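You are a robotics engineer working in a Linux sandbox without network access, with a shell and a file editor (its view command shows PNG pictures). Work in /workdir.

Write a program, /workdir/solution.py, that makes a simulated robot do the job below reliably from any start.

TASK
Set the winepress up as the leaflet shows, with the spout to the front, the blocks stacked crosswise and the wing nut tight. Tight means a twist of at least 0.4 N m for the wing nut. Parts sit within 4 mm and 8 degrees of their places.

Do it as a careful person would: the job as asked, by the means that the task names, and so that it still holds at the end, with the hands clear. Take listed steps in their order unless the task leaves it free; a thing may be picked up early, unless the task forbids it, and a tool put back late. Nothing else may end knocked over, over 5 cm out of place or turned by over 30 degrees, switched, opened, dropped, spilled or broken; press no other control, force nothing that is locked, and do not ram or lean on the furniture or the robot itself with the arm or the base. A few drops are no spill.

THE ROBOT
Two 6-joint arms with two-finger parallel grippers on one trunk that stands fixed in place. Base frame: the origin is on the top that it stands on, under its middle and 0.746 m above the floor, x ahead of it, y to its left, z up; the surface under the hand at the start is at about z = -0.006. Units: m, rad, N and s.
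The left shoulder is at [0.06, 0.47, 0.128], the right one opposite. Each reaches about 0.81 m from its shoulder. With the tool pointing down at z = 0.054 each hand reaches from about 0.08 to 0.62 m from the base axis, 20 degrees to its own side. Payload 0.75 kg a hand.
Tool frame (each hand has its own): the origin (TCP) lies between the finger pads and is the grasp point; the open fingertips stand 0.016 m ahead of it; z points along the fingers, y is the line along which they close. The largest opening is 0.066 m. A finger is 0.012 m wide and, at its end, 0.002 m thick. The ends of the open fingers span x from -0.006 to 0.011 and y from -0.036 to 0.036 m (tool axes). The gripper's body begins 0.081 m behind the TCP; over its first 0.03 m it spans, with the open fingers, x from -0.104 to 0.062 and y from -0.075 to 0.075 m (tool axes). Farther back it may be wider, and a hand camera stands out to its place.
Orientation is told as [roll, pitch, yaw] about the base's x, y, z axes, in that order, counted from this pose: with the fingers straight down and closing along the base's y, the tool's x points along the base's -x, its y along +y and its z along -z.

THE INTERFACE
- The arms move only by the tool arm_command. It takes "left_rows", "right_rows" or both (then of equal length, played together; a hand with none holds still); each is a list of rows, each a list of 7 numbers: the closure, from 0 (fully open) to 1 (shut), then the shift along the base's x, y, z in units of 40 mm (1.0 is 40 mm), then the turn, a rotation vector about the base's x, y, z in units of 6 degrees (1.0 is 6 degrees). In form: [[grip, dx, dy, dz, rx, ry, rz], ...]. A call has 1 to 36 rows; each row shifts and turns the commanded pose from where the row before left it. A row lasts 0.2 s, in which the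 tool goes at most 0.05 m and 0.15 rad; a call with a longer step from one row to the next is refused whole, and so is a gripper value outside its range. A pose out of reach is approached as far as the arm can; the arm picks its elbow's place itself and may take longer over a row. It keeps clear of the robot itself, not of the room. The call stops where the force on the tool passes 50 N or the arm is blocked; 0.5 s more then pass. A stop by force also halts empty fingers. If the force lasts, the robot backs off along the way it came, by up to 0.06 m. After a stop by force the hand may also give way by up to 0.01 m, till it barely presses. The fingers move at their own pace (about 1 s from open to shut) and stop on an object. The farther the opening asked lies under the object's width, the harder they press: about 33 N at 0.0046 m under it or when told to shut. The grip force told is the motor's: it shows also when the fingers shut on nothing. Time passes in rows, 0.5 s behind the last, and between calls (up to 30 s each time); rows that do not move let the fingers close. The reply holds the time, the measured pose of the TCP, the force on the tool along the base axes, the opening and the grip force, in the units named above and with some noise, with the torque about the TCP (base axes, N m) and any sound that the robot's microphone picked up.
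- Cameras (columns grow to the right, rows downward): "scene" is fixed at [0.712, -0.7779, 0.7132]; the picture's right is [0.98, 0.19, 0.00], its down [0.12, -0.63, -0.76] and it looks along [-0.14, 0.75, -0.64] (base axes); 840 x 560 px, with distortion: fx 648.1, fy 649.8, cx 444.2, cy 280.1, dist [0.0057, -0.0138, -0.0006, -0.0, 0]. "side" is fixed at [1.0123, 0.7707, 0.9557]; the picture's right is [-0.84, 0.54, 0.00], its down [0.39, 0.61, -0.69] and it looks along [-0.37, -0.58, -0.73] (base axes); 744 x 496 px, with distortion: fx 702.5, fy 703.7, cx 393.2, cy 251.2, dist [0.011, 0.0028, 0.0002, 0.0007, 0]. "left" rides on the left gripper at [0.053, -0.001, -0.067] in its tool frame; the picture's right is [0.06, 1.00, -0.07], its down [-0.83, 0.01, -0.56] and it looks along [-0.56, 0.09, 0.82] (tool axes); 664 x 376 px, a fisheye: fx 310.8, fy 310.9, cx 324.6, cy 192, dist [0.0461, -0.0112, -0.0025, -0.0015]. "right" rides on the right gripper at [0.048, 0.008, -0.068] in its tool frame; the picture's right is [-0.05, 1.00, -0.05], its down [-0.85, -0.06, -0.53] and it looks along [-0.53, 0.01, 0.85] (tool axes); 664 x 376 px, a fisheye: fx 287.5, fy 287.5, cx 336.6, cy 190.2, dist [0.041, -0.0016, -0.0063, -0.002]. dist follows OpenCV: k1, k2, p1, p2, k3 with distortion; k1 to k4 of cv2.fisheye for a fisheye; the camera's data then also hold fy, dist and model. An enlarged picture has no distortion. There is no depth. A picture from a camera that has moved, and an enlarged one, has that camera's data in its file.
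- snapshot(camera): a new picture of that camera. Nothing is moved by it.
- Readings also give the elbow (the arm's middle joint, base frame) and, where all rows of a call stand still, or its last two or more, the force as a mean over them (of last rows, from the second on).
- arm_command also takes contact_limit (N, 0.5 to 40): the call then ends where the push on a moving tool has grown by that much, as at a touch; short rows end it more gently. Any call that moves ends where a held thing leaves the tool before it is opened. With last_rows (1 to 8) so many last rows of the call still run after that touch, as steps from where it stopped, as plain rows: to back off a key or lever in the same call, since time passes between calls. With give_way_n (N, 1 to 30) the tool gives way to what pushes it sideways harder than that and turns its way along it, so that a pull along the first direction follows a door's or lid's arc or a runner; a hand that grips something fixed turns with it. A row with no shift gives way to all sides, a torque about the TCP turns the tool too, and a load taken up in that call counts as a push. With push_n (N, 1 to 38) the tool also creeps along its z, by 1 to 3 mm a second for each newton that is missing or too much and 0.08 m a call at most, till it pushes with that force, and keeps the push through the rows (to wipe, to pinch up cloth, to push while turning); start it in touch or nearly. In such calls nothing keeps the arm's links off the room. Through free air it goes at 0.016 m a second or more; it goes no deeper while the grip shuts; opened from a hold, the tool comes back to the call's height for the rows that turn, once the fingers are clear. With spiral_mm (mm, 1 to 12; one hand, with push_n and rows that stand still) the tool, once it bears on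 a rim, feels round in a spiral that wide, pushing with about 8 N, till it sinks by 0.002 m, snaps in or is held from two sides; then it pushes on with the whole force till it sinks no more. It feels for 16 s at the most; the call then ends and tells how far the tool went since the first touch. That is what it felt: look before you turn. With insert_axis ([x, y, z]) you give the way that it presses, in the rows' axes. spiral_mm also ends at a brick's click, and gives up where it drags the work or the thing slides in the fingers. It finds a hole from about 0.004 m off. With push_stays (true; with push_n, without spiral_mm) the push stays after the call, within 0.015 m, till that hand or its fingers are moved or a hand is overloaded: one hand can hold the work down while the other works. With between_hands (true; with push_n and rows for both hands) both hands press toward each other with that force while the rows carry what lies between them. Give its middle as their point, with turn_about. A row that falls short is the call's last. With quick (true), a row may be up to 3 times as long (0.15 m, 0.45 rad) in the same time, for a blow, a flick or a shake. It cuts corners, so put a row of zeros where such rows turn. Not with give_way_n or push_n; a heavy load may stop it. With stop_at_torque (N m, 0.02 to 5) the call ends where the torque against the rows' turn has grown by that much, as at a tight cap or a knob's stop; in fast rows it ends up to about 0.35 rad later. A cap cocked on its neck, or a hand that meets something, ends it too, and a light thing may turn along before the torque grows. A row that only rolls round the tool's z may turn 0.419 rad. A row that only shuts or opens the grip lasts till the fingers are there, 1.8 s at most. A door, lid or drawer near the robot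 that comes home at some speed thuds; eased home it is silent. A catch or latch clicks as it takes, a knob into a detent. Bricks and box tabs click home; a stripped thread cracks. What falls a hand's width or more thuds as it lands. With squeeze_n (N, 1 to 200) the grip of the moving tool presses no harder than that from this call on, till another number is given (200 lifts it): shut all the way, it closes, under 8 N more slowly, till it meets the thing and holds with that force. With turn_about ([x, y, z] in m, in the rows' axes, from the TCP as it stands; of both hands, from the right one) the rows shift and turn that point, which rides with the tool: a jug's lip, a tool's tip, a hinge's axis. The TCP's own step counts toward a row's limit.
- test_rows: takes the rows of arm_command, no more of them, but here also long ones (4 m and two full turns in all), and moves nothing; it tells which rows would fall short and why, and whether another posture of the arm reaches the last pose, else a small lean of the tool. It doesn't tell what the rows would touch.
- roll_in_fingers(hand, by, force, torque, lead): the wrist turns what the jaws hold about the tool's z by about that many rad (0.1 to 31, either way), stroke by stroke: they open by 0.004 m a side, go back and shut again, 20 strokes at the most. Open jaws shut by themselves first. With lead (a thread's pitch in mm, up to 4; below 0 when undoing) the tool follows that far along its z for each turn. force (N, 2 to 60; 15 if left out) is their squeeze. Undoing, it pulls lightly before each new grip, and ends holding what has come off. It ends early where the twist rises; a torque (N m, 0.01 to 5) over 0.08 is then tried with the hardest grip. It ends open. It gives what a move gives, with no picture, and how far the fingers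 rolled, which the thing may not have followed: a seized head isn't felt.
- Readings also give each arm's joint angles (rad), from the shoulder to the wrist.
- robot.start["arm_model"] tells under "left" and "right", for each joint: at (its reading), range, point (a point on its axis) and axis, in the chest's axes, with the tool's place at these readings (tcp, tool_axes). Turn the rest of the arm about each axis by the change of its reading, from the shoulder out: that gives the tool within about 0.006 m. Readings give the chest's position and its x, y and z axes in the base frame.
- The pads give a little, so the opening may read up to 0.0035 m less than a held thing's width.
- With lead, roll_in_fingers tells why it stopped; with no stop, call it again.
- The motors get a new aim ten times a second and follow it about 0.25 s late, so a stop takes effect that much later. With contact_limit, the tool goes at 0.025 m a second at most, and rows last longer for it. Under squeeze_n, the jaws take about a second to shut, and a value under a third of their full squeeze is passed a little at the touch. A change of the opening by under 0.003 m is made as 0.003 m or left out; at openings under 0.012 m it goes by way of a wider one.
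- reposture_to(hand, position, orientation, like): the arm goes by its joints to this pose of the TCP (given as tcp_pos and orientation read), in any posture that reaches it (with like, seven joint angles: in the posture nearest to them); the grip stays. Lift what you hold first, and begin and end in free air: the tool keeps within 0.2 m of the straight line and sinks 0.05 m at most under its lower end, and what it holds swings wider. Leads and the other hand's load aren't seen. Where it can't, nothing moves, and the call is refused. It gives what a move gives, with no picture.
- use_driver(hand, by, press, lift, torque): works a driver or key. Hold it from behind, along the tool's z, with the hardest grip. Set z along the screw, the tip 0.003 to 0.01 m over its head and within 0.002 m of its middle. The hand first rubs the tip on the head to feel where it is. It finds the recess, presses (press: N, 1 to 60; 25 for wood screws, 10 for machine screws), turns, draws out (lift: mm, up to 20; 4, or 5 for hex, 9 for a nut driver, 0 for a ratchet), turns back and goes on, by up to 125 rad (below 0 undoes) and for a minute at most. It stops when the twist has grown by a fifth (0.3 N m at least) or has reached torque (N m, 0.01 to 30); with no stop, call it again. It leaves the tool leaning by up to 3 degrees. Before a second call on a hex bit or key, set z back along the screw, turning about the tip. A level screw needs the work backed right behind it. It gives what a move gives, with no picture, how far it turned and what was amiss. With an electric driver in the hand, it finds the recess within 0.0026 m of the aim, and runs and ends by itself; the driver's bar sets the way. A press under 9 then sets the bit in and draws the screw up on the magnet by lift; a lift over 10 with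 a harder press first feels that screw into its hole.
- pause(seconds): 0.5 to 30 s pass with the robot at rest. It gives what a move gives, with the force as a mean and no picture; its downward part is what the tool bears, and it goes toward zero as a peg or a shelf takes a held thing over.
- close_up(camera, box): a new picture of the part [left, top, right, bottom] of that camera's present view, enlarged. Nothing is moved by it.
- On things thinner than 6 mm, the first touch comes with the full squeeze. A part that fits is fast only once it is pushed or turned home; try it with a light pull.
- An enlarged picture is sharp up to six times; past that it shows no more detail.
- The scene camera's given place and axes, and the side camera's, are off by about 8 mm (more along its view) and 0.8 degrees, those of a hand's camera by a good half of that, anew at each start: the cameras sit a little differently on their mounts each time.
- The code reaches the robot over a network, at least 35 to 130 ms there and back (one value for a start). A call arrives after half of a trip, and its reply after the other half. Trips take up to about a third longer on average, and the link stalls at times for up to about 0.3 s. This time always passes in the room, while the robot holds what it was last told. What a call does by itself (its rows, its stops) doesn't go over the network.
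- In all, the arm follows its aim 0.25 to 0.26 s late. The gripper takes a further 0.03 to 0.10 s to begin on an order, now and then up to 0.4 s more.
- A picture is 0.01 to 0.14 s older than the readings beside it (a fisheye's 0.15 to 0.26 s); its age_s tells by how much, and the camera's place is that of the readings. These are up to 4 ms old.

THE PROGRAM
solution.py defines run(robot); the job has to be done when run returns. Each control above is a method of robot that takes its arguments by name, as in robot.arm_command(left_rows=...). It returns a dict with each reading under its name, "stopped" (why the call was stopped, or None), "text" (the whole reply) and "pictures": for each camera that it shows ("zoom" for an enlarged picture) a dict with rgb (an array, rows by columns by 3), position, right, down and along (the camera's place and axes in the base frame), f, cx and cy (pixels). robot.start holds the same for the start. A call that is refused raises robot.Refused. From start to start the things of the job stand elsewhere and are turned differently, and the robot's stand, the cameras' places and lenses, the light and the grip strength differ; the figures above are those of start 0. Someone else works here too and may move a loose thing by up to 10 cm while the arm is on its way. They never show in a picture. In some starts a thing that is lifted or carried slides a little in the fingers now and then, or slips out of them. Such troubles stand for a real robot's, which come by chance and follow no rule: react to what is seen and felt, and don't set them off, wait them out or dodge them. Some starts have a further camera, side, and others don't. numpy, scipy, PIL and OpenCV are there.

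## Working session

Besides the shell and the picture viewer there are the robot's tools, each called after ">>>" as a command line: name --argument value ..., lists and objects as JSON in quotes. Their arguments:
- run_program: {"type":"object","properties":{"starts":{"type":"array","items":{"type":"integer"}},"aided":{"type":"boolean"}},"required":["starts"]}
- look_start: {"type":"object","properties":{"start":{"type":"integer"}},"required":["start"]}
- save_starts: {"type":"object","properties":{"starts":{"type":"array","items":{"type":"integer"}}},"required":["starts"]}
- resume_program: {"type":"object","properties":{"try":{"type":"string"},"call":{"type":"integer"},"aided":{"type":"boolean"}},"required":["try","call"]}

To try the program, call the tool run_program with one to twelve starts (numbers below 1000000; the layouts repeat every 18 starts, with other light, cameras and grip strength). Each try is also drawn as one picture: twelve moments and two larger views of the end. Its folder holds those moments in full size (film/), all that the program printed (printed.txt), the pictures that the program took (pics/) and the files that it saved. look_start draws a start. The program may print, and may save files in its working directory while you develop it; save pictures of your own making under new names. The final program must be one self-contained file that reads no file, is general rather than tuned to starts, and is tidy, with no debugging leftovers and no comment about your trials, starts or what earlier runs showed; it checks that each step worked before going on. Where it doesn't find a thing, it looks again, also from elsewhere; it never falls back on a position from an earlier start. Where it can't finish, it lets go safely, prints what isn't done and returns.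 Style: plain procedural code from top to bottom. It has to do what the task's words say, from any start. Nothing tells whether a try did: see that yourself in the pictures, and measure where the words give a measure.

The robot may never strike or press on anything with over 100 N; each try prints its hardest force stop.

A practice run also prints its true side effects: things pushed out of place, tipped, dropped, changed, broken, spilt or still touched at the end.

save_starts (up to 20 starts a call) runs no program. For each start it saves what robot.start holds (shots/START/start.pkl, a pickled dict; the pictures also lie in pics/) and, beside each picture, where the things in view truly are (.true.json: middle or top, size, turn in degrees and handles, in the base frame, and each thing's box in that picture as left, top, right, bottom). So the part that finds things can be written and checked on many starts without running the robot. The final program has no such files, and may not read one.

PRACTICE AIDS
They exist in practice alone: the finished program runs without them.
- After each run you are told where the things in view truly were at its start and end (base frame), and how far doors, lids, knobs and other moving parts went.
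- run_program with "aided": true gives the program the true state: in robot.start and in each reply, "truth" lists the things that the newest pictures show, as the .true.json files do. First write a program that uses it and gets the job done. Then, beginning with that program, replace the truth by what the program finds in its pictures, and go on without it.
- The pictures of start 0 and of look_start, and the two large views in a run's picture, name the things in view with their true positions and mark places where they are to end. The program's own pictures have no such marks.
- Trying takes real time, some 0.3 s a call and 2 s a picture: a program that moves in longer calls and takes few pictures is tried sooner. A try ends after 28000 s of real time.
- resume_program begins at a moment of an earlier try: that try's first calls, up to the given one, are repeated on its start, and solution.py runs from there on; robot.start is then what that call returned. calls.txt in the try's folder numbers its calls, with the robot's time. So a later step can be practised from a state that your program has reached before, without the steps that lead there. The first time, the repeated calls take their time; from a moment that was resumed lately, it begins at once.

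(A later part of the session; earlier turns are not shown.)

```bash
cd /workdir && cat src/c_vision.py
```

```text
# ---------------------------------------------------------------- pictures

def eye(camera):
    return f"camera {camera}" if camera in HANDS else camera


def project(lens, points):
    """Pixels of points that are given in the camera's axes."""
    k = lens.get("dist", np.zeros(5))
    if lens.get("model") == "fisheye":
        off_axis = np.hypot(points[..., :1], points[..., 1:2]) + 1e-9
        angle = np.arctan2(off_axis, points[..., 2:])
        square = np.minimum(angle * angle, 2)
        flat = points[..., :2] * (angle * (1 + square * (k[0] + square * (k[1] + square * (k[2] + square * k[3])))) / off_axis)
    else:
        flat = points[..., :2] / np.maximum(points[..., 2:], 1e-3)
        square = np.minimum(flat[..., :1] ** 2 + flat[..., 1:] ** 2, 2)
        flat = flat * (1 + square * (k[0] + square * (k[1] + square * k[4])) + 2 * flat @ [[k[3]], [k[2]]]) + square * [k[3], k[2]]
    return flat * [lens["f"], lens.get("fy", lens["f"])] + [lens["cx"], lens["cy"]]


def in_picture(lens, pixels, margin=3):
    height, width = lens["rgb"].shape[:2]
    inside = (pixels > margin).all(-1) & (pixels < [width - 1 - margin, height - 1 - margin]).all(-1)
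    return inside & (norm(pixels - [lens["cx"], lens["cy"]]) < width * 0.47) if lens.get("model") == "fisheye" else inside


def picture(camera, centre=None, radius=None):
    """A new picture: the whole view, or enlarged around a point. None if the point is out of view."""
    if centre is None:
        return prepared(state["robot"].snapshot(camera=camera)["pictures"][camera], camera)
    lens, point = state["lenses"][camera], apply(inverse(place(eye(camera))), centre)
    middle, size = project(lens, point), np.array(lens["rgb"].shape[1::-1])
    if point[2] < 0.02 or not in_picture(lens, middle):
        return None
    half = np.clip(lens["f"] * radius / norm(point), 40, 160)
    corners = np.r_[np.maximum(middle - half, 0), np.minimum(middle + half, size)]
    return prepared(state["robot"].close_up(camera=camera, box=[int(c) for c in corners])["pictures"]["zoom"], camera)


def prepared(shot, camera):
    """Adds a picture's Lab colours, their slopes, and the edges' directions as vectors of the doubled angle."""
    colours = cv2.cvtColor(shot["rgb"].astype(np.float32) / 255, cv2.COLOR_RGB2Lab)
    smooth = cv2.GaussianBlur(colours * np.float32([1, 1.5, 1.5]), (0, 0), 0.7)
    across, down = cv2.Sobel(smooth, -1, 1, 0) / 8, cv2.Sobel(smooth, -1, 0, 1) / 8
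    tensor = np.dstack([(across ** 2 - down ** 2).sum(2), 2 * (across * down).sum(2), (across ** 2 + down ** 2).sum(2)])
    tensor = cv2.GaussianBlur(tensor, (0, 0), 0.8)
    grain = float(np.clip(3 * np.median(tensor[::4, ::4, 2]), 1.5, 6))
    return dict(shot, camera=camera, reply=state["reply"], across=across, down=down, grain=grain,
                directions=tensor[..., :2] / (cv2.dilate(tensor[..., 2], np.ones((3, 3))) + 2 * grain)[..., None])


def sample(image, pixels):
    return cv2.remap(image, pixels.astype(np.float32), None, cv2.INTER_LINEAR)


def edge_pixels(view, points, along):
    """Pixels of edge samples, and the edges' normals in the picture."""
    pixels = project(view, points)
    return pixels, unit(project(view, points + 1e-4 * along) - pixels)[..., ::-1] * [-1, 1]


def doubled(normals):
    return np.stack([normals[..., 0] ** 2 - normals[..., 1] ** 2, 2 * normals[..., 0] * normals[..., 1]], -1)


def screens(camera):
    """All that can hide something from a camera, in its axes: triangles by thing, and the balls of the arms."""
    back = inverse(place(eye(camera)))
    names = known(THINGS[1:]) + fingers("left") + fingers("right")
    faces = [apply(back @ place(name), SHAPES[kind(name)]["faces"] * factors(name)) for name in names]
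    arms = [body(hand, read_joints(hand), reading(hand, "finger_gap")) for hand in HANDS if hand != camera]
    return faces, apply(back, np.concatenate([arm[0] for arm in arms])), np.concatenate([arm[1] for arm in arms])


def behind_faces(points, faces):
    normals = np.cross(faces[:, 1] - faces[:, 0], faces[:, 2] - faces[:, 0])
    depths = (normals * faces[:, 0]).sum(1)
    faces, normals, depths = faces[depths < 0], normals[depths < 0], depths[depths < 0]
    covered = (points - 0.0012 * unit(points)) @ normals.T < depths
    for corner in range(3):
        covered &= points @ np.cross(faces[:, corner - 1], faces[:, corner]).T < 0
    return covered.any(1)


def hidden(points, screen):
    meshes, centres, radii = screen
    rays = unit(points)
    ahead = np.clip(rays @ centres.T, 0, norm(points)[:, None])
    result = (norm(centres) ** 2 - 2 * ahead * (rays @ centres.T) + ahead ** 2 < radii ** 2).any(1)
    for faces in meshes:
        middle = faces.mean((0, 1))
        near = ~result & (norm(np.cross(rays, middle)) < norm(faces - middle).max())
        if near.any():
            result[near] = behind_faces(points[near], faces)
    return result


def facing(model, points, viewpoint):
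    """Weights of a shape's edge samples: whole on its outline, less on its creases, none where they face away."""
    toward = viewpoint - points
    a, b = (toward * model["face_a"]).sum(1) > 0, (toward * model["face_b"]).sum(1) > 0
    return np.where(a != b, 1.0, 0.6 * (a & model["sharp"]))


def visible_edges(view, names):
    """Samples of the edges that should show, a few pixels apart: points, directions, weights and owners."""
    back, screen, found = inverse(place(eye(view["camera"]))), screens(view["camera"]), []
    for owner, name in enumerate(names):
        model, pose = SHAPES[kind(name)], back @ place(name)
        weights = facing(model, model["points"] * factors(name), inverse(pose)[:3, 3])
        chosen = np.argsort(-weights, kind="stable")[:np.count_nonzero(weights)]
        points = apply(pose, model["points"] * factors(name))
        chosen = chosen[(points[chosen, 2] > 0.015) & in_picture(view, project(view, points[chosen]))]
        cells = (project(view, points[chosen]) // 2.5) @ [1, 4096]
        chosen = np.sort(chosen[np.unique(cells, return_index=True)[1]])
        chosen = chosen[::len(chosen) // 400 + 1]
        chosen = chosen[~hidden(points[chosen], screen)]
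        found.append((points[chosen], model["along"][chosen] @ pose[:3, :3].T, weights[chosen], np.full(len(chosen), owner)))
    return [np.concatenate(column) for column in zip(*found)]


# ---------------------------------------------------------------- fitting the belief to a picture

GOOD_MATCH = 0.33


def linearised(view, names, root):
    """The visible edges, with how they move in the camera's axes along each column of a root of the covariance."""
    points, along, weights, owners = visible_edges(view, names)
    camera, camera_moves = place(eye(view["camera"])), influence(eye(view["camera"]))
    moves = np.zeros((len(points), 3, root.shape[1]))
    for owner in np.unique(owners):
        name, world = names[owner], apply(camera, points[owners == owner])
        pose, motion = place(name), (influence(name) - camera_moves) @ root
        growth = root[entry("size")][SHAPES[kind(name)]["size"]] / factors(name)[:, None]
        shifts = motion[:3] - np.cross(np.eye(3), world[:, None]) @ motion[3:] + (pose[:3, :3] * apply(inverse(pose), world)[:, None]) @ growth
        moves[owners == owner] = camera[:3, :3].T @ shifts
    slack = np.hypot(0.7, 0.0003 * view["f"] / norm(points))
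    return {"points": points, "along": along, "weights": weights, "owners": owners, "moves": moves, "slack": slack}


def slopes(view, edges, points):
    """Pixels, normals, and how far each edge sample goes along its normal for each of the fit's numbers."""
    pixels, normals = edge_pixels(view, points, edges["along"])
    by_axis = ((project(view, points[:, None] + 1e-5 * np.eye(3)) - pixels[:, None]) * normals[:, None]).sum(2) / 1e-5
    return pixels, normals, (by_axis[:, None] @ edges["moves"])[:, 0]


def nearest_edges(view, pixels, normals, spread):
    """For each sample the offset along its normal to the likeliest edge in the picture, and the trust in it."""
    reach = int(min(2 * spread.max(), 14)) + 2
    steps = np.arange(-reach, reach + 1.0)
    line = pixels[:, None] + steps[:, None] * normals[:, None]
    aside = 1.2 * normals[:, None, ::-1] * [1, -1]
    across, down = [(sample(view[key], line - aside) + sample(view[key], line + aside)) / 2 for key in ("across", "down")]
    nx, ny = normals.T[:, :, None, None].astype(np.float32)
    strength, askew = norm(across * nx + down * ny), norm(across * ny - down * nx)[:, 1:-1]
    before, middle, after = strength[:, :-2], strength[:, 1:-1], strength[:, 2:]
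    peak = (middle > before) & (middle >= after)
    offsets = steps[1:-1] + peak * 0.5 * (before - after) / np.minimum(before - 2 * middle + after, -1e-6)
    trust = peak * middle ** 2 / (middle ** 2 + 6 * askew ** 2 + view["grain"]) * np.exp(-0.5 * (offsets / spread[:, None]) ** 2)
    best = np.arange(len(pixels)), (trust * np.minimum(middle + 2, 12) ** 0.5).argmax(1)
    return offsets[best], trust[best]


def unclaimed(pixels, normals, offsets):
    """False where the edge that a sample found lies nearer to another, parallel edge of the model."""
    found = pixels + offsets[:, None] * normals
    near = cKDTree(pixels).query(found, 6)[1]
    parallel = np.abs((normals[near] * normals[:, None]).sum(2)) > 0.9
    nearer = np.abs((normals[near] * (found[:, None] - pixels[near])).sum(2)) < np.abs(offsets)[:, None] - 0.3
    apart = np.abs((normals[near] * (pixels[:, None] - pixels[near])).sum(2)) > 1.2
    return ~(parallel & nearer & apart & (norm(found[:, None] - pixels[near]) < 14)).any(1)


def guesses(view, edges):
    """A few distinct starting points for a fit, from a random search that narrows down on the picture's edges."""
    _, normals, rows = slopes(view, edges, edges["points"])
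    _, sizes, axes = np.linalg.svd(rows * np.sqrt(edges["weights"] / edges["weights"].sum())[:, None], full_matrices=False)
    count, starts = min(np.count_nonzero(sizes > 1.2), 7), [np.zeros(rows.shape[1])]
    if count == 0:
        return starts
    sizes, axes, few = sizes[:count], axes[:count], slice(None, None, len(rows) // 160 + 1)
    moves = (edges["moves"][few] @ axes.T).reshape(-1, count).T
    wanted = (doubled(normals[few]) * edges["weights"][few, None]).ravel() / edges["weights"][few].sum()
    random = np.random.default_rng(0)
    tries = random.normal(size=(int(np.clip(60 * np.prod(np.maximum(sizes / 2, 1)), 300, 5000)), count)) * 1.2 * sizes / (sizes + 2)
    for blur in (4.0, 2.0, 1.0):
        field = cv2.GaussianBlur(view["directions"], (0, 0), blur)
        pixels = project(view, edges["points"][few] + (tries @ moves).reshape(len(tries), -1, 3))
        scores = sample(field, pixels).reshape(len(tries), -1) @ wanted * np.hypot(1, blur) - 0.004 * (tries ** 2).sum(1)
        ranked, best = tries[np.argsort(-scores)], []
        while len(ranked) and len(best) < 12:
            best.append(ranked[0])
            ranked = ranked[norm((ranked - ranked[0]) * sizes) > blur + 1]
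        tries = np.r_[best, np.repeat(best, 60, 0) + random.normal(size=(60 * len(best), count)) * np.minimum(0.5 * blur / sizes, 0.8)]
    return starts + [guess @ axes for guess in best[:3]]


def refined(view, edges, centre, guess, spreads):
    """Robust least squares from a guess. Gives the score, the numbers, the trust by sample and the information."""
    totals = np.bincount(edges["owners"], edges["weights"])
    share = edges["weights"] * 8 / np.maximum(totals, 60)[edges["owners"]] / edges["slack"] ** 2
    for spread in spreads:
        pixels, normals, rows = slopes(view, edges, edges["points"] + edges["moves"] @ (guess - centre))
        offsets, trust = nearest_edges(view, pixels, normals, np.hypot(spread, edges["slack"]))
        trust = trust * unclaimed(pixels, normals, offsets)
        weighted = rows.T * (share * trust)
        information = weighted @ rows + np.eye(len(guess))
        guess = guess + np.linalg.solve(information, weighted @ offsets - guess)
    return trust @ edges["weights"] / edges["weights"].sum() - 0.003 * guess @ guess, guess, trust, information


def agreement(view, name, pose, spread):
    """How much of a thing's visible edges would lie within about so many metres of the picture's, if it had this pose."""
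    believed, state["belief"] = state["belief"], {**state["belief"], name: pose}
    points, along, weights, _ = visible_edges(view, [name])
    state["belief"] = believed
    if len(points) == 0:
        return 0.0
    return nearest_edges(view, *edge_pixels(view, points, along), spread * view["f"] / norm(points))[1] @ weights / (weights.sum() + 4)


def covariance_root(view, names):
    """Columns that span the doubt about how these things lie relative to the camera."""
    rows = [influence(name) - influence(eye(view["camera"])) for name in names]
    rows = np.vstack(rows + [np.eye(len(state["doubt"]))[entry("size")]])
    sizes, axes = np.linalg.eigh(rows @ state["doubt"] @ rows.T)
    return state["doubt"] @ rows.T @ axes[:, sizes > 1e-12] / np.sqrt(sizes[sizes > 1e-12])


def fit(view, names, good=GOOD_MATCH):
    """Fits things to a picture together and learns from those that match. Gives the match of each one that shows."""
    _, _, weights, owners = visible_edges(view, names)
    names = [name for owner, name in enumerate(names) if weights[owners == owner].sum() > 18]
    prior, match = state["belief"], {}
    if not names:
        return match
    root = covariance_root(view, names)
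    edges = linearised(view, names, root)
    starts = guesses(view, edges)
    numbers = max((refined(view, edges, starts[0], start, (4, 3, 2, 1, 0.7)) for start in starts), key=lambda result: result[0])[1]
    while names:
        state["belief"] = corrected(prior, root @ numbers)
        edges = linearised(view, names, root)
        state["belief"] = prior
        if len(edges["points"]) < 12:
            return {**match, **dict.fromkeys(names, 0.0)}
        _, numbers, trust, information = refined(view, edges, numbers, numbers, (1.5, 1, 0.7, 0.7))
        for owner, name in enumerate(names):
            weights = edges["weights"] * (edges["owners"] == owner)
            match[name] = trust @ weights / (weights.sum() + 4)
        if min(match[name] for name in names) >= good:
            state["belief"] = corrected(prior, root @ numbers)
            state["doubt"] = state["doubt"] - root @ (np.eye(len(numbers)) - np.linalg.inv(information)) @ root.T
            break
        names = [name for name in names if match[name] >= good]
    return match
```

```bash
cd /workdir && cat src/e_motion.py src/f_plan.py
```

```text
# ---------------------------------------------------------------- moving an arm

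STIFFNESS = np.array([200, 137, 310, 80, 130, 40])
TORQUE_NOISE = np.array([0.8, 0.8, 0.5, 0.1, 0.1, 0.1])
PAD = np.array([0.003, 0, 0.009])
FULL_OPENING = 0.066


def send(hand, steps):
    """Plays rows of shifts and turns with the present closure."""
    rows = [[state["closure"][hand], *map(float, step / np.repeat([0.04, 6 * DEG], 3))] for step in steps]
    for first in range(0, len(rows), 36):
        note(state["robot"].arm_command(**{f"{hand}_rows": rows[first:first + 36]}))
        if state["reply"]["stopped"]:
            raise Trouble(f"the {hand} arm stopped: {state['reply']['stopped']}")


def open_to(hand, opening):
    closure = float(np.clip(1 - opening / FULL_OPENING, 0, 1))
    if abs(closure - state["closure"][hand]) > 0.02:
        state["closure"][hand] = closure
        send(hand, np.zeros((3, 6)))


def weight(hand):
    """Force and torque about the TCP from what the hand holds."""
    name = held(hand)
    if name is None:
        return np.zeros(6)
    force = -9.81 * state["mass"][kind(name)] * Z
    return np.r_[force, np.cross(place(name)[:3, 3] - tool(hand)[:3, 3], force)]


def torque_bounds(hand, joints):
    """The motor torques at which the joints begin to turn backward and forward."""
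    pose, lifting = links(hand, joints)[2], -jacobian(hand, joints).T @ weight(hand)
    reach = norm((apply(pose, -HAND_LENGTH * Z) - SHOULDER[hand])[:2])
    middle = np.array([0, 0.34 - 2.7 * reach, -0.2, 0, 0, 0]) + lifting
    width = np.array([0.45, 0.45 + 5.3 * reach, 1.7, 0.1, 0.35, 0.08]) + 0.2 * np.abs(lifting)
    return np.array([middle - width, middle + width])


def motor_torques(hand):
    """What the motors spend now. The robot tells the part that goes into friction as a force at the wrist."""
    force = np.array(state["reply"].get(f"{hand}_mean force", reading(hand, "ft_force")))
    torque = reading(hand, "torque") - np.cross(HAND_LENGTH * read_pose(hand)[:3, 2], force - weight(hand)[:3])
    return -jacobian(hand, read_joints(hand)).T @ np.r_[force, torque]


def drive(hand, path):
    """Follows joint angles, a row each. The aim leads every joint by what it takes to overcome its friction."""
    last, torque = read_joints(hand), motor_torques(hand)
    surprise = torque - (state["aim"].get(hand, last) - last) * STIFFNESS
    lead, senses = torque - 0.65 * np.clip(surprise, -TORQUE_NOISE, TORQUE_NOISE), np.zeros(6)
    aims = [last + lead / STIFFNESS]
    for joints in path:
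        backward, forward = torque_bounds(hand, joints)
        moving = np.abs(joints - last) > 0.0012
        senses = np.where(moving, np.sign(joints - last), senses)
        lead = np.select([senses < 0, senses > 0], [backward, forward], np.clip(lead, backward, forward))
        if len(aims) == 1:
            aims.append(last + lead / STIFFNESS)
        last, aim = np.where(moving, joints, last), joints + lead / STIFFNESS
        step = difference(*links(hand, np.array([aim, aims[-1]]))[2])
        aims += list(np.linspace(aims[-1], aim, int(max(norm(step[:3]) / 0.046, norm(step[3:]) / 0.14)) + 2)[1:])
    state["aim"][hand] = aims[-1]
    poses = links(hand, np.array(aims + aims[-1:] * 2))[2]
    send(hand, [difference(b, a) for a, b in zip(poses, poses[1:])])


def weigh(hand):
    """Learns the mass of a part from the torque with which the shoulder has just lifted it."""
    what, lever = kind(held(hand)), norm((place(held(hand))[:3, 3] - SHOULDER[hand])[:2])
    more = (torque_bounds(hand, read_joints(hand))[0] - motor_torques(hand))[1] / (11.8 * lever)
    state["mass"][what] = np.clip(state["mass"][what] + more / (1 + (0.2 / MASS[what]) ** 2), 0.5 * MASS[what], 1.4 * MASS[what])


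def straight(hand, start, end, stride):
    step = difference(end, start)
    count = int(max(norm(step[:3]) / stride, norm(step[3:]) / (5 * stride))) + 1
    return joints_for(hand, nudged(start, step * np.arange(1, count + 1)[:, None] / count))


def glide(hand, pose, stride=0.012):
    path = straight(hand, tool(hand), pose, stride)
    if not np.isfinite(strain(path, spare=0)).all() or np.abs(np.diff([read_joints(hand), *path], axis=0)).max() > 0.7:
        raise Trouble(f"out of the {hand} arm's reach")
    drive(hand, path)


def settle(hand, pose, level=0.0009, height=0.0015):
    """Glides to a pose and corrects until the readings are within these bounds of it. Tells whether they are."""
    for _ in range(5):
        miss = difference(pose, tool(hand))
        if norm(miss[:2]) < level and abs(miss[2]) < height and norm(miss[3:]) < 0.012:
            return True
        glide(hand, pose)
    return False


# ---------------------------------------------------------------- keeping clear

LOWEST = np.array([-2.5, -1.2, 0.8, -2.9, 0.12, -2.95])
HIGHEST = np.array([2.5, 1.19, 2.8, 2.9, 1.97, 2.95])
BERTH = 0.03
TIP_POINTS = SHAPES["finger+"]["points"][SHAPES["finger+"]["sharp"]]


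def strain(joints, spare=1.0):
    """A cost that grows toward the joints' limits, the stretched elbow and the straight wrist, and is infinite at them."""
    room = np.minimum(joints - LOWEST, HIGHEST - joints) - spare * np.array([0.1, 0.03, 0.13, 0.15, 0.12, 0.15])
    cost = (np.maximum(1 - room / [0.3, 0.15, 0.25, 0.8, 0.25, 0.5], 0) ** 2) @ [1, 1, 2, 1, 1, 1]
    return np.where((room > 0).all(-1), cost, np.inf)


def skin(name):
    return SHAPES[kind(name)]["skin"] * factors(name)


def middle_of(name):
    return apply(place(name), skin(name).mean(0))


def obstacles(*without):
    return cKDTree(np.concatenate([apply(place(name), skin(name)) for name in known(THINGS[1:]) if name not in without]))


def over_board(points, border=0.0):
    return (np.abs(apply(inverse(place("board")), points)[..., :2]) < factors("board")[:2] * BOARD_SIZE / 2 - border).all(-1)


def clearance(points, tree, horizon):
    ground = place("board")[2, 3] - 0.0115 * ~over_board(points, -0.005)
    return np.minimum(tree.query(points, distance_upper_bound=horizon)[0], points[..., 2] - ground)


def room(hand, joints, opening, tree, horizon, load=np.zeros((0, 3))):
    """For each posture, how far the points of the fingertips and the load, and the arm's balls, are from other things."""
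    centres, radii = body(hand, joints, opening)
    tips = TIP_POINTS + Y * opening / 2
    balls = np.zeros(centres.shape[:2])
    for group in (radii < 0.02, radii >= 0.02):
        balls[:, group] = clearance(centres[:, group], tree, 1.45 * radii[group].max() + horizon) - radii[group]
    return clearance(apply(tool(hand, joints), np.concatenate([tips, tips * [1, -1, 1], load])), tree, horizon), balls, radii


def crowding(hand, joints, opening, tree):
    """For each posture a cost that is 0 with room to spare and passes 1 about where the arm touches something."""
    tips, balls, radii = room(hand, joints, opening, tree, 0.004)
    return 0.5 * (np.maximum(1 - tips / 0.004, 0) ** 2).sum(1) + 2 * (np.maximum(1 - balls / (0.45 * radii), 0) ** 2).sum(1)


def least_room(hand, joints, opening, tree):
    name = held(hand)
    load = apply(state["belief"][name], skin(name)[:400]) if name else np.zeros((0, 3))
    return np.hstack(room(hand, joints, opening, tree, BERTH, load)[:2]).min(1, initial=BERTH)


def arms_apart(hand, joints, other_joints):
    """The least distance between one arm in any of these postures and the other arm."""
    (mine, my_radii), (its, its_radii) = body(hand, joints, FULL_OPENING), body(other(hand), other_joints, FULL_OPENING)
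    return np.nanmin(norm(mine[:, :, None] - its) - my_radii[:, None] - its_radii, initial=1.0)


def lifted(hand, pose, height, reach=0.555):
    """The pose raised, and drawn toward the shoulder as far as it takes to keep the wrist within reach."""
    wrist = apply(raised(pose, height), -HAND_LENGTH * Z) - SHOULDER[hand]
    excess = max(norm(wrist[:2]) - np.sqrt(max(reach ** 2 - wrist[2] ** 2, 0.02)), 0) if height else 0
    return frame(-excess * unit(wrist * [1, 1, 0])) @ raised(pose, height)


def route(hand, corners, stride):
    """Joint angles through these corners, in steps that move the tool by about a stride."""
    path = []
    for start, end in zip(corners, corners[1:]):
        poses = links(hand, np.linspace(start, end, 6))[2]
        steps = np.array([difference(b, a) for a, b in zip(poses, poses[1:])])
        count = int(np.ceil(max(norm(steps[:, :3]).sum(), norm(steps[:, 3:]).sum() / 4, np.abs(end - start).max() / 5) / stride - 0.05))
        path += list(np.linspace(start, end, count + 1)[1:])
    return np.array(path or [corners[-1]])


def exits(hand, joints, tree):
    """Ways out from a posture as lists of postures: upward by some heights, also after a step into the roomiest direction."""
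    pose, ways = tool(hand, joints), []
    around = np.arange(8) * np.pi / 4 + heading(pose)
    steps = np.vstack([swept((0.05, 0.01), around), swept((0.035, 0.035), around)])
    paths = [joints_for(hand, frame(steps * part) @ pose) for part in (0.25, 0.5, 0.75, 1)]
    usable = np.isfinite(strain(paths[-1], spare=0))
    firsts = [[joints]]
    if usable.any():
        free = sum(np.sqrt(np.maximum(least_room(hand, path[usable], reading(hand, "finger_gap"), tree), 0)) for path in paths)
        firsts.append([joints, paths[-1][usable][(free - 0.003 * strain(paths[-1][usable], spare=0)).argmax()]])
    for first in firsts:
        ups = [joints_for(hand, lifted(hand, tool(hand, first[-1]), height)) for height in (0.04, 0.1, 0.16, 0.22, 0.28)]
        ways += [first] + [first + [up] for up in ups if np.isfinite(strain(up, spare=0))]
    return ways


def travel(hand, pose):
    """Goes to a pose by a short way that keeps the arm and its load clear."""
    start, end, tree = read_joints(hand), joints_for(hand, pose), obstacles(held(hand))
    if not np.isfinite(strain(end, spare=0)):
        raise Trouble(f"out of the {hand} arm's reach")
    ends = np.array([start, end])
    free_at_ends = least_room(hand, ends, reading(hand, "finger_gap"), tree)

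    def length(way):
        return norm(np.diff(tool(hand, np.array(way))[:, :3, 3], axis=0)).sum()

    def risk(way):
        path = route(hand, way, 0.012)
        from_ends = norm(tool(hand, path)[:, None, :3, 3] - tool(hand, ends)[:, :3, 3])
        wanted = (free_at_ends + from_ends / 3).min(1, initial=BERTH)
        free = least_room(hand, path, reading(hand, "finger_gap"), tree)
        blocked = (free < np.minimum(wanted - 0.006, 0.004)).any() or arms_apart(hand, path[2::3], read_joints(other(hand))) < 0.025
        return np.inf if blocked else (np.maximum(wanted - free, 0) ** 3).sum() / 0.02 ** 3

    outs, ins = [[(risk(way), way) for way in exits(hand, joints, tree)] for joints in ends]
    ways = [(a + b + length(out + back[::-1]), out, back) for a, out in outs for b, back in ins]
    best = (np.inf, None)
    for least, out, back in sorted(ways, key=lambda way: way[0]):
        if least < best[0]:
            best = min(best, (least + risk([out[-1], back[-1]]), out + back[::-1]), key=lambda way: way[0])
    if best[1] is None:
        raise Trouble(f"no free way for the {hand} arm")
    drive(hand, route(hand, best[1], 0.018 if held(hand) else 0.028))


# ---------------------------------------------------------------- choosing grips

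WIDTHS = {"pan": [0.003], "basket": [0.004], "moon": [0.014], "block": [0.02], "plate": [0.0282], "nut": [0.03, 0.0093], "stand": [0.0116]}
SEAT = {"pan": 0.034, "basket": 0.038, "moon": 0.095, "lower": 0.125, "upper": 0.145, "plate": 0.165, "nut": 0.1975}
TILTS = np.array([-30, -15, 0, 15, 27, 37, 45, 52, 61]) * DEG
MEETING_POINT = np.array([0.35, 0, 0.26])


def pinches(what):
    """Where a kind of thing can be pinched: (x, y, z) in mm, the azimuth along the pinched faces in degrees, and a cost."""
    around = range(0, 360, 15)
    if what == "pan":
        return [(*swept((75.5, 15.5), np.array([a * DEG]))[0], a + side, 0) for a in around if abs(a - 270) > 20 for side in (90, -90)]
    if what == "basket":
        return [(*swept((51.4, 68), np.array([a * DEG]))[0], a + side, 0) for a in around if 20 < a % 180 < 160 for side in (90, -90)]
    if what == "moon":
        return [(25, y, 21.5, a, (y / 35) ** 2) for y in (-22, -11, 0, 11, 22) for a in (90, -90)]
    if what == "block":
        return [(x, 0, 11.5, a, (x / 50) ** 2) for x in (-32, -22, -11, 0, 11, 22, 32) for a in (0, 180)]
    if what in ("plate", "stand"):
        return [(0, 0, 18 if what == "plate" else 50, a, 0) for a in around]
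    hub = [(0, 0, 13, a + side, (a / 35) ** 2) for a in (-30, -15, 0, 15, 30) for side in (0, 180)]
    return hub + [(x, 0, 25, a, 1.5) for x in (-35, 35) for a in (0, 180)]


def grips(name, lean=0.0):
    """All grips as tool poses in the thing's axes, leaning sideways by so much, and their costs."""
    table = np.array(pinches(kind(name)))
    pinch = frame(table[:, :3] * scale() / 1000) @ about(Z, table[:, 3] * DEG) @ about(X, lean)
    poses = pinch[:, None] @ pointing(0, TILTS) @ frame(-PAD)
    return poses.reshape(-1, 4, 4), (table[:, 4:] + ((TILTS - 0.4) / 1.0) ** 2).ravel()


def opening_for(name):
    return max(WIDTHS[kind(name)]) * scale() + 0.012


def holding(hand, pose):
    """The tool's pose that gives the held part this pose."""
    return pose @ inverse(state["belief"][held(hand)])


def hover_height(name, goal):
    """How far over its place, given in the stand's axes, a part is lined up."""
    if kind(name) in ("moon", "block"):
        return 0.027 if kind(name) == "moon" else 0.012
    return SPINDLE_TOP * scale() - goal[2, 3] + 0.007


def backed_off(pose):
    """From where a hand looks at its grip before it takes it, and where it goes after letting go."""
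    return raised(pose, 0.025) @ frame(Z * -0.045)


def overload(joints, mass):
    """A cost that grows as lifting this mass takes the shoulder to the end of its strength."""
    upper, fore, pose = links("left", joints)
    elbow, wrist, tcp = [norm((at - upper)[..., :2, 3]) for at in (fore, fore @ frame(X * FOREARM), pose)]
    return np.fmax((7 * elbow + 15 * wrist + (4 + 11.8 * mass) * tcp - 15) / 0.4, 0) ** 2


def strains(poses, rise, mass, spare):
    """The strain for each hand at tool poses and on the way up from them."""
    ways, result = (poses, backed_off(poses), *[raised(poses, height) for height in np.arange(rise, 0, -0.07)]), []
    for hand in HANDS:
        joints = [joints_for(hand, way) for way in ways]
        result.append(strain(np.array(joints), spare * (1 + mass)).max(0) + overload(joints[0], mass))
    return np.stack(result, -2)


def on_own_side(poses):
    """For each hand, whether at these tool poses it leaves the other side of the meeting point free."""
    result = []
    for hand, side in zip(HANDS, (1, -1)):
        centres, radii = body(hand, joints_for(hand, poses), 0.04)
        result.append(((side * centres[..., 1] - radii).min(-1) > 0.015) & (side * (poses @ frame(PAD))[..., 1, 3] > 0.017))
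    return np.stack(result, -2)


def grip_crowding(name, pose, hand, tools, rise, tree):
    """The crowding of tool poses by the other things, on the way up too, and by the gripped thing at its pose."""
    joints = joints_for(hand, tools)
    ways = [joints, joints_for(hand, backed_off(tools))] + [joints_for(hand, raised(tools, height)) for height in np.arange(rise, 0, -0.05)]
    by_others = np.max([crowding(hand, way, opening_for(name), tree) for way in ways], 0)
    return by_others + 0.5 * crowding(hand, joints, opening_for(name), cKDTree(apply(pose, skin(name))))


def level_poses(name, spots):
    """Upright poses of a part over each of these spots, turned every way."""
    return (frame(spots)[:, None] @ about(Z, np.arange(0, 360, 30) * DEG) @ frame(-skin(name).mean(0) * [1, 1, 0])).reshape(-1, 4, 4)


def free_poses(name, tree):
    """Poses on the board at which a part can be put down to be gripped anew."""
    grid = np.array([(x, y, 0) for x in np.linspace(-0.33, 0.33, 13) for y in (-0.11, -0.04, 0.04, 0.11)])
    spots = np.vstack([apply(place("board"), grid), [*middle_of(name)[:2], place("board")[2, 3]]])
    poses = level_poses(name, spots[over_board(spots, 0.04) & (tree.query(spots + 0.01 * Z)[0] > 0.03)])
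    return poses[np.isinf(tree.query(apply(poses, skin(name)[:150]), distance_upper_bound=0.015)[0]).all(1)]


def cheapest_way(costs, starts, arrived, aloft):
    """The (pose, hand, grip) of each taking and leaving on the cheapest way, and the cost of going on from each taking."""
    onward = np.where(arrived[:, None], 0, np.full(costs.shape[:2], np.inf))
    for _ in range(3):
        leaving = (costs + (costs + onward[..., None]).min(0)).min(2)
        leaving = np.where(aloft[:, None], leaving[:, ::-1], leaving.min(1, keepdims=True))
        onward[~starts & ~arrived] = leaving[~starts & ~arrived]
    ahead = costs + onward[..., None]
    total, stops = costs + ahead.min(0), []
    at = total[starts].min((1, 2)).argmin()
    while total[at].min() < 25 and not arrived[at]:
        hand = 1 - stops[-1][1] if stops and aloft[at] else total[at].min(1).argmin()
        grip = total[at, hand].argmin()
        stops += [(at, hand, grip), (ahead[:, hand, grip].argmin(), hand, grip)]
        at = stops[-1][0]
    return stops, total


def plan(name, goals, regrips):
    """The first leg of the cheapest way to bring a part to one of its goals, which are given in the stand's axes.

    Gives the cost, the hand, the grip, the pose to bring the part to, and the goal if that pose is one. With regrips,
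    it may be put down or passed to the other hand. Crowding is dear to work out, so it is added along the best way only.
    """
    holder, tree, (level, grip_costs) = carrier(name), obstacles(name), grips(name)
    leans = np.array([0, -10, 10, -20, 20] if kind(name) in ("moon", "block") and not holder else [0]) * DEG
    groups = [[place(name)] * len(leans), [place("stand") @ goal for goal in goals]]
    groups += [level_poses(name, [MEETING_POINT]), free_poses(name, tree)] if regrips else []
    poses, group = np.concatenate(groups), np.repeat(range(len(groups)), [len(members) for members in groups])
    starts, arrived, aloft = group == 0, group == 1, (group == 2) | (group == 0) & bool(holder)
    tools, spare = poses[:, None] @ level, np.ones((len(level), 1))
    tools[starts] = [place(name) @ grips(name, lean)[0] for lean in leans]
    if holder:
        tools[:, 0], grip_costs[0], spare[0] = holding(holder, poses), 0, 0.4
    rise, mass = max(hover_height(name, goals[0]), 0.025), state["mass"][kind(name)]
    costs = strains(tools, 0, mass, spare)
    costs[arrived] = strains(tools[arrived], rise, mass, spare)
    costs[aloft] += np.where(on_own_side(tools[aloft]), 0, np.inf)
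    costs[starts] += (leans[:, None, None] / 0.25) ** 2
    costs += np.choose(group, [0, 0, 0.8, 1.3 + 1.5 * norm(poses[:, :2, 3] - poses[0, :2, 3])])[:, None, None] + grip_costs / 2
    checked = np.zeros(costs.shape, bool)
    if holder:
        kept = 0, HANDS.index(holder), 0
        costs[kept[:2] if norm(middle_of(name) - MEETING_POINT) < 0.02 else 0] = np.inf
        costs[kept], checked[kept] = 0, True
    while True:
        stops, total = cheapest_way(costs, starts, arrived, aloft)
        if not stops:
            return np.inf, None, None, None, None
        if all(checked[stop] for stop in stops):
            (at, hand, grip), to = stops[0], stops[1][0]
            return total[stops[0]], HANDS[hand], inverse(poses[at]) @ tools[at, grip], poses[to], goals[to - len(leans)] if arrived[to] else None
        for at, hand, grip in [stop for stop in stops if not checked[stop]]:
            likely = np.argsort(np.where(checked[at, hand], np.inf, total[at, hand]))[:12]
            batch = np.unique([grip, *likely[np.isfinite(total[at, hand, likely]) & ~checked[at, hand, likely]]])
            costs[at, hand, batch] += grip_crowding(name, poses[at], HANDS[hand], tools[at, batch], rise if arrived[at] else 0.025, tree)
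            checked[at, hand, batch] = True


def best_plan(names, goals):
    """Of these parts the one that is brought most easily, with its plan."""
    plans = [(*plan(name, goals, False), name) for name in names]
    if min(found[0] for found in plans) > 2.6:
        plans = [(*plan(name, goals, True), name) for name in names]
    return min(plans, key=lambda found: found[0])


def places(step):
    """The places that the leaflet shows for a step, in the stand's axes: for each one, the poses that are alike."""
    def poses(x, y, *turns):
        return [frame(np.array([x, y, SEAT[step]]) * scale()) @ about(Z, degrees * DEG) for degrees in turns]
    if step == "pan":
        return [poses(0, 0, 0)]
    if step == "basket":
        return [poses(0, 0, 0, 180)]
    if step == "moon":
        return [poses(0, 0, 0), poses(0, 0, 180)]
    if step == "lower":
        return [poses(0, 0.022, 0, 180), poses(0, -0.022, 0, 180)]
    if step == "upper":
        return [poses(0.022, 0, 90, 270), poses(-0.022, 0, 90, 270)]
    return [poses(0, 0, *range(0, 360, 15))]
```

```bash
cd /workdir && cat src/g_search.py src/g_skills.py
```

```text
# ---------------------------------------------------------------- finding things

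SEARCHED = np.array([[0.15, -0.7], [0.8, 0.7]])
# For each kind: the turn after which it looks alike, the step of the turns to try, and a match that leaves no doubt.
SEARCHES = {"stand": (120, 12, 0.65), "basket": (180, 12, 0.6), "pan": (360, 12, 0.48), "plate": (1, 1, 0.6),
            "block": (180, 6, 0.7), "nut": (180, 10, 0.58), "moon": (360, 10, 0.62)}
CELL = 0.0025
SURE_MATCH = 0.42


def seen_from_above(view, height):
    """A picture's edge directions as they would lie on a level plane at this height, over the searched area."""
    y, x = np.meshgrid(*[np.arange(*SEARCHED[:, axis], CELL) for axis in (1, 0)], indexing="ij")
    points = apply(inverse(place(eye(view["camera"]))), np.dstack([x, y, np.full(x.shape, height)]))
    pixels = project(view, points)
    inside = (in_picture(view, pixels) & (points[..., 2] > 0.02)).astype(np.uint8)
    smooth = cv2.GaussianBlur(view["rgb"], (0, 0), 0.3 * CELL * view["f"] / np.median(norm(points[::9, ::9])))
    directions = prepared({"rgb": sample(smooth, pixels)}, None)["directions"] * cv2.erode(inside, np.ones((5, 5)))[..., None]
    return cv2.GaussianBlur(directions, (0, 0), 0.7) - 0.7 * cv2.GaussianBlur(directions, (0, 0), 5)


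def candidates(view, name):
    """The upright poses at which the top edges of a thing agree best with a picture, with their scores."""
    note(view["reply"])
    model, ground = SHAPES[kind(name)], place("stand")[2, 3] if known(["stand"]) else 0.006
    on_top = model["sharp"] & (np.abs(model["along"][:, 2]) < 0.7) & (np.maximum(model["face_a"][:, 2], model["face_b"][:, 2]) > 0.7)
    points, along = model["points"][on_top] * factors(name), model["along"][on_top]
    layers, reach = np.round(points[:, 2] / 0.008), int(norm(points[:, :2]).max() / CELL) + 2
    fields = {layer: cv2.split(seen_from_above(view, ground + points[layers == layer, 2].mean())) for layer in np.unique(layers)}
    turns, scores = about(Z, np.arange(0, *SEARCHES[kind(name)][:2]) * DEG), []
    for turned in turns:
        cells = np.round(apply(turned, points)[:, 1::-1] / CELL).astype(int) + reach
        wanted, score = doubled(unit(np.cross(apply(turned, along), Z))) / len(points), 0
        for layer, channels in fields.items():
            template = np.zeros((2 * reach + 1, 2 * reach + 1, 2), np.float32)
            np.add.at(template, tuple(cells[layers == layer].T), wanted[layers == layer])
            score += sum(cv2.filter2D(field, -1, part, borderType=cv2.BORDER_CONSTANT) for field, part in zip(channels, cv2.split(template)))
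        scores.append(score)
    best = np.max(scores, 0)
    peaks = np.nonzero((best == cv2.dilate(best, np.ones((5, 5)))) & (best > 0.08))
    poses = frame(np.c_[SEARCHED[0] + CELL * np.c_[peaks[::-1]], np.full(len(peaks[0]), ground)]) @ turns[np.argmax(scores, 0)[peaks]]
    probes = apply(inverse(place(eye(view["camera"]))) @ poses, skin(name)[:12])
    possible = (hidden(probes.reshape(-1, 3), screens(view["camera"])).reshape(-1, 12).mean(1) < 0.45) & ~overlaps(name, poses)
    return [(score, pose, view) for score, pose in zip(best[peaks][possible], poses[possible])]


def overlaps(name, poses):
    """For each pose, whether a thing would cover the same ground there as one that is known."""
    taken = np.concatenate([apply(place(thing), skin(thing)) for thing in known(THINGS[2:]) if not carrier(thing)] + [np.zeros((0, 3))])
    return np.isfinite(cKDTree(taken[:, :2]).query(apply(poses, skin(name)[:100])[..., :2], distance_upper_bound=0.0015)[0]).mean(-1) > 0.15


def enter(name, pose):
    """Starts a thing's entry at a pose that was found in pictures which have been fitted to the stand."""
    assume(name, pose, np.zeros(6))
    tied = np.eye(len(state["doubt"]))
    tied[entry(name)] = np.linalg.solve(influence(name)[:, entry(name)], influence("stand"))
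    state["doubt"] = tied @ state["doubt"] @ tied.T


def suppose(name, pose, views):
    """Starts a thing at a pose and fits it to these pictures in their order. Gives how well it matches on average."""
    enter(name, pose)
    swing = 0.007 / norm(skin(name)[:, :2]).max()
    tilt, matches = swing if name in PARTS else 0.002, []
    loosen([name], np.array([0.008, 0.008, 0.006, tilt, tilt, swing]), middle_of(name))
    for view in views:
        note(view["reply"])
        matches += fit(view, [name]).values()
        if np.mean(matches or [0]) < GOOD_MATCH:
            return 0.0
    return np.mean(matches)


def trial(name, pose, views):
    """How well a thing would match if it started at this pose, and where it would come to lie. Nothing is learned."""
    before = {"belief": dict(state["belief"]), "doubt": state["doubt"].copy(), "reply": state["reply"]}
    result = suppose(name, pose, views), place(name)
    state.update(before)
    return result


def best_turned(name, pose, views):
    """Of all turns of a round thing about its axis, the one at which its legs, handles or spout agree best."""
    period, stride, _ = SEARCHES[name]
    poses, totals = pose @ about(Z, np.arange(0, period, stride / 2) * DEG), 0
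    for view in views:
        note(view["reply"])
        totals += np.array([agreement(view, name, turned, 0.002) for turned in poses])
    return poses[totals.argmax()]


def discover(what, views, sure):
    """Finds those missing things of a kind that match at least this well in these pictures."""
    missing, tried = [name for name in THINGS if kind(name) == what and not known([name])], []
    ranked = sorted((found for view in views for name in missing[:1] for found in candidates(view, name)), key=lambda found: -found[0])
    for score, pose, view in ranked[:8 + 6 * len(missing)]:
        if not any(match > SEARCHES[what][2] and norm(difference(pose, fitted)[:2]) < 0.008 for match, fitted, _ in tried):
            in_order = sorted(views, key=lambda further: further is not view)
            match, fitted = trial(missing[0], pose, in_order)
            if match:
                match, fitted = trial(missing[0], best_turned(what, fitted, views) if what in ("stand", "basket", "pan") else fitted, in_order)
            tried.append((match, fitted, in_order))
            TRIED.append((what,score,match,fitted))
    for match, fitted, in_order in sorted(tried, key=lambda found: -found[0]):
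        if missing and match > sure and not overlaps(what, fitted):
            suppose(missing.pop(0), fitted, in_order)


def find_board(views):
    """Looks for two pairs of parallel edges around the stand, in the sum of all pictures as seen from above."""
    centre, total, best = place("stand")[:3, 3], 0, (-np.inf,)
    for view in views:
        note(view["reply"])
        total = total + seen_from_above(view, centre[2])
    along, across = np.arange(-0.6, 0.6, CELL), np.arange(-0.3, 0.3, CELL)

    def edge_pair(offsets, strength, size):
        fits = (offsets[:, None] < -0.05) & (offsets > 0.05) & (np.abs((offsets - offsets[:, None]) / size - 1) < 0.05)
        low, high = np.unravel_index(np.where(fits, strength[:, None] + strength, -np.inf).argmax(), fits.shape)
        return strength[low] + strength[high], offsets[low], offsets[high]

    for angle in np.arange(0, np.pi, 0.5 * DEG):
        pose = frame(centre) @ about(Z, angle)
        points = apply(pose, np.dstack([*np.meshgrid(along, across), np.zeros((len(across), len(along)))]))
        crosswise = sample(total, (points[..., :2] - SEARCHED[0]) / CELL) @ doubled(pose[:2, 0])
        sides, near, far = edge_pair(across, -crosswise[:, np.abs(along) < 0.38].mean(1), BOARD_SIZE[1])
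        ends, first, last = edge_pair(along, crosswise[(across > near) & (across < far)].mean(0), BOARD_SIZE[0])
        if sides + ends > best[0]:
            best = sides + ends, pose @ frame([(first + last) / 2, (near + far) / 2, 0]), [last - first, far - near] / BOARD_SIZE
    TRIED.append(best[0])
    if best[0] > 1.2:
        enter("board", best[1])
        state["belief"]["size"] = np.r_[scale(), best[2], 1, 1, 1]


def find_leaflet(views):
    """Tries the outline of the leaflet's front at all places between the robot and the stand."""
    model, (x, _, z) = SHAPES["leaflet"], place("stand")[:3, 3]
    front = np.flatnonzero(np.minimum(model["face_a"][:, 1], model["face_b"][:, 1]) < -0.8)[::15]
    spots = frame([(a, b, z - 0.0115) for a in np.arange(0.05, x - 0.15, 0.008) for b in np.arange(-0.35, 0.35, 0.008)])
    poses = spots @ about(Z, np.arange(60, 121, 2) * DEG)[:, None]
    scores = np.zeros(poses.shape[:2])
    for view in views:
        note(view["reply"])
        field = cv2.GaussianBlur(view["directions"], (0, 0), 2.5) - cv2.GaussianBlur(view["directions"], (0, 0), 9)
        for score, seen in zip(scores, inverse(place(eye(view["camera"]))) @ poses):
            pixels, normals = edge_pixels(view, apply(seen, model["points"][front]), model["along"][front] @ seen[0, :3, :3].T)
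            score += ((sample(field, pixels) * doubled(normals)).sum(2) * in_picture(view, pixels)).sum(1)
    ranked, tried = poses.reshape(-1, 4, 4)[np.argsort(-scores.ravel())], []
    for _ in range(12):
        tried.append(trial("leaflet", ranked[0], views))
        ranked = ranked[norm(apply(ranked, skin("leaflet")[:5]) - apply(ranked[0], skin("leaflet")[:5])).max(1) > 0.025]
    TRIED.append(tried)
    match, fitted = max(tried, key=lambda found: found[0])
    if match > SURE_MATCH:
        enter("leaflet", fitted)


def paleness(view):
    """For each of the three gaps between the stand's legs, how much paler the rim is in its middle; nan if it doesn't show."""
    back, result = inverse(place(eye(view["camera"]))) @ place("stand"), []
    for middle in (270, 30, 150):
        angles = (middle + np.linspace(-12, 12, 40)) * DEG
        rim, top = [apply(back, swept(np.array(point) * scale(), angles)) for point in ((0.0595, 0.029), (0.05, 0.0335))]
        square_on = (-unit(rim) * (swept((1, 0), angles) @ back[:3, :3].T)).sum(1)
        shows = (square_on > 0.3) & in_picture(view, project(view, rim)) & ~hidden(rim, screens(view["camera"]))
        colours = sample(view["rgb"].astype(np.float32), project(view, np.array([rim, top])))
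        on_rim, on_top = colours[..., 1] / (colours[..., 0] + 1)
        result.append((np.median(on_rim[shows]), np.median(on_top[shows]), square_on.mean()) if shows.mean() > 0.6 else np.nan)
    return result


# ---------------------------------------------------------------- watching

def learn(view):
    """Fits the fingers with what they hold and the things that lie about. Gives how well each one matches."""
    groups = [fingers(hand) + known([held(hand)]) for hand in sorted(HANDS, key=lambda hand: hand != view["camera"])]
    groups.insert(int(view["camera"] in HANDS), [name for name in known(THINGS[2:]) if not carrier(name)])
    return {name: match for group in groups for name, match in fit(view, group).items()}


def look(camera, centre=None, radius=None):
    view = picture(camera, centre, radius)
    return learn(view) if view else {}


def sees(name, hand, *further):
    """Looks with a hand's camera, and closely with further ones. Tells whether any shows the thing where it is believed."""
    matches = [look(hand)] + [look(camera, middle_of(name), 0.12) for camera in further]
    return max(match.get(name, 0) for match in matches) >= GOOD_MATCH


def find_again(name, hand):
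    """Makes sure from nearby that a thing still is where it was."""
    loosen([name], 0.001 * SLID)
    if not (sees(name, hand) or sees(name, hand, "scene")):
        raise Trouble(f"the {kind(name)} is not where it was")


def stand_by(hand, busy_poses):
    """Parks a hand where its camera watches the stand, out of the way of these poses of the other hand."""
    centre, busy = place("stand")[:3, 3], joints_for(other(hand), np.array(busy_poses))
    for distance, tilt in ((0.22, 32), (0.28, 35), (0.34, 35), (0.40, 20)):
        pose = frame(centre + 0.29 * Z) @ about(Z, bearing(hand, centre)) @ frame(-distance * X) @ pointing(0, tilt * DEG)
        if arms_apart(other(hand), busy, joints_for(hand, pose)) > 0.07:
            break
    open_to(hand, FULL_OPENING)
    if norm(difference(pose, tool(hand))) > 0.04:
        travel(hand, pose)
        look(hand)


# ---------------------------------------------------------------- handling a part

def holds(hand, name):
    gap = reading(hand, "finger_gap")
    return gap > 0.0008 and any(abs(gap + 0.0015 - width * scale()) < 0.004 for width in WIDTHS[kind(name)])


def check_hold(hand, *cameras):
    """Makes sure that the part is still in the fingers, and looks how it sits there."""
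    name = held(hand)
    if not holds(hand, name):
        raise Trouble(f"the {kind(name)} has slipped out of the fingers")
    for spread in (1, 4):
        loosen([name], spread * np.array([0.0007] * 3 + [0.02] * 3), apply(tool(hand), PAD))
        if sees(name, hand, *cameras):
            return
    raise Trouble(f"the {kind(name)} does not show in the fingers")


def grasp(name, hand, grip):
    """Looks at a thing from nearby and shuts the fingers on it."""
    start = backed_off(place(name) @ grip)
    roomy = least_room(hand, joints_for(hand, start)[None], FULL_OPENING, obstacles())[0] > 0.012
    open_to(hand, FULL_OPENING if roomy else opening_for(name))
    travel(hand, start)
    find_again(name, hand)
    open_to(hand, opening_for(name))
    settle(hand, raised(place(name) @ grip, 0.016) @ frame(-0.01 * Z), 0.002, 0.004)
    settle(hand, place(name) @ grip, 0.0015)
    open_to(hand, 0)
    if not holds(hand, name):
        raise Trouble(f"the fingers did not close on the {kind(name)}")


def release(hand, name):
    """Takes the strain off the arm, opens the fingers just enough and draws them away."""
    drive(hand, [read_joints(hand)])
    open_to(hand, opening_for(name))
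    glide(hand, backed_off(tool(hand)))


def pick(name, hand, grip):
    """Takes a part with this grip, from where it lies or from the other hand."""
    giver = carrier(name)
    grasp(name, hand, grip)
    hand_over(name, hand)
    loosen([name], [0.0015] * 3 + [0.03, 0.03, 0.08], apply(tool(hand), PAD))
    if giver:
        release(giver, name)
    else:
        glide(hand, raised(tool(hand), 0.025), 0.006)
        weigh(hand)
    check_hold(hand)


def let_go(hand):
    name = held(hand)
    hand_over(name, None)
    release(hand, name)
    loosen([name], [0.0015] * 3 + [0.04] * 3)


def put_down(hand, pose):
    name = held(hand)
    travel(hand, holding(hand, raised(pose, 0.02)))
    check_hold(hand, "scene")
    settle(hand, holding(hand, raised(pose, 0.006)), 0.003, 0.002)
    glide(hand, holding(hand, raised(pose, -0.001)), 0.003)
    let_go(hand)
    rest_on(name, "board", 0)
    sees(name, hand, "scene")


def hold_out(hand, pose):
    travel(hand, holding(hand, pose))
    settle(hand, holding(hand, pose), 0.004, 0.006)
    check_hold(hand, other(hand))


def on_stand(goal, height=0.0):
    """A goal in the base frame."""
    return raised(place("stand") @ goal, height)


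def line_up(hand, goal, height):
    """Brings the held part over its goal, looking and correcting in turn."""
    for _ in range(4):
        settle(hand, holding(hand, on_stand(goal, height)))
        check_hold(hand, other(hand), "scene")
        miss = difference(on_stand(goal, height), place(held(hand)))
        if norm(miss[:2]) < 0.0013 and norm(miss[3:]) < 0.03:
            return


def sinks(hand, goal, height):
    """Lowers the held part to a height over its goal, circling a little if it catches. Tells whether it got there."""
    name, target = held(hand), holding(hand, on_stand(goal, height))
    glide(hand, target, 0.005)
    for radius in (0.002, 0.0035, None):
        if place(name)[2, 3] < on_stand(goal, height)[2, 3] + 0.005:
            return True
        if radius:
            drive(hand, joints_for(hand, frame([*swept((radius, 0), np.linspace(0, 2 * np.pi, 9)), 0 * Z]) @ target))
    return False


def put_on(hand, goal):
    """Sets the held part on the press."""
    name = held(hand)
    hover = hover_height(name, goal)
    beside = {"moon": frame(0.012 * X), "block": frame(0.008 * unit(-inverse(goal)[:3, 3] * Y))}.get(kind(name), frame())
    travel(hand, lifted(hand, holding(hand, on_stand(goal @ beside, hover)), 0.018))
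    check_hold(hand, other(hand), "scene")
    if kind(name) == "moon":
        stages = [(goal @ frame(-0.001 * X), hover), (goal @ frame(-0.0007 * X), 0.01), (goal, 0.002)]
    elif kind(name) == "block":
        stages = [(goal, 0.008), (goal, 0.002)]
    else:
        stages = [(goal, hover)] + [(goal, height) for height in np.linspace(hover - 0.02, 0.003, int(hover / 0.045) + 1)]
    for _ in range(3):
        line_up(hand, *stages[0])
        if all(sinks(hand, *stage) and not check_hold(hand, other(hand)) for stage in stages[1:]):
            break
        glide(hand, holding(hand, on_stand(*stages[0])), 0.006)
    else:
        raise Trouble(f"the {kind(name)} does not go down to its place")
    glide(hand, holding(hand, on_stand(stages[-1][0], -0.001)), 0.003)
    for names in [stack()] + [[below] for below in stack()[1:]]:
        loosen(names, 0.0005 * SLID)
    let_go(hand)


def sits(name, goal):
    """Whether a part is believed to sit well within the bounds of its goal."""
    centre = frame(skin(name).mean(0))
    miss = difference(place(name) @ centre, on_stand(goal) @ centre)
    turned = 0 if kind(name) in ("plate", "nut") else abs(miss[5])
    return norm(miss[:2]) < 0.003 and abs(miss[2]) < 0.003 and norm(miss[3:5]) < 4 * DEG and turned < 5.5 * DEG


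def vacant(step):
    """The places of a step that are not taken yet."""
    seats = [seat for seated, seat in state["seats"].values() if seated == step]
    return [slot for slot in places(step) if not any(norm(difference(goal, seat)) < 0.015 for goal in slot for seat in seats)]


def advance(step):
    """Takes a part one leg further toward a vacant place of this step."""
    names = [name for name in PARTS if kind(name) == ("block" if step in ("lower", "upper") else step) and name not in stack()]
    begun = [name for name in names if carrier(name) or norm((middle_of(name) - place("stand")[:3, 3])[:2]) < 0.07]
    cost, hand, grip, pose, goal, name = best_plan(begun or names, sum(vacant(step), []))
    if cost > 4 and name == "nut" and not begun and points_nut():
        return
    if hand is None:
        raise Trouble(f"no grip on the {kind(name)} leads to its place")
    if not held(other(hand)):
        stand_by(other(hand), [raised(end @ grip, height) for end in (place(name), pose) for height in (0, 0.1, 0.2)])
    if held(hand) != name:
        pick(name, hand, grip)
    elif goal is not None:
        put_on(hand, goal)
        if sees(name, hand, other(hand), "scene"):
            state["seats"][name] = step, goal
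        state["seats"] = {part: seat for part, seat in state["seats"].items() if seat[0] != step or sits(part, seat[1])}
    elif pose[2, 3] > 0.1:
        hold_out(hand, pose)
    else:
        put_down(hand, pose)


def fill(step):
    for _ in range(24):
        if not vacant(step):
            return
        advance(step)
    raise Trouble(f"the {step} does not come to sit in its place")
```

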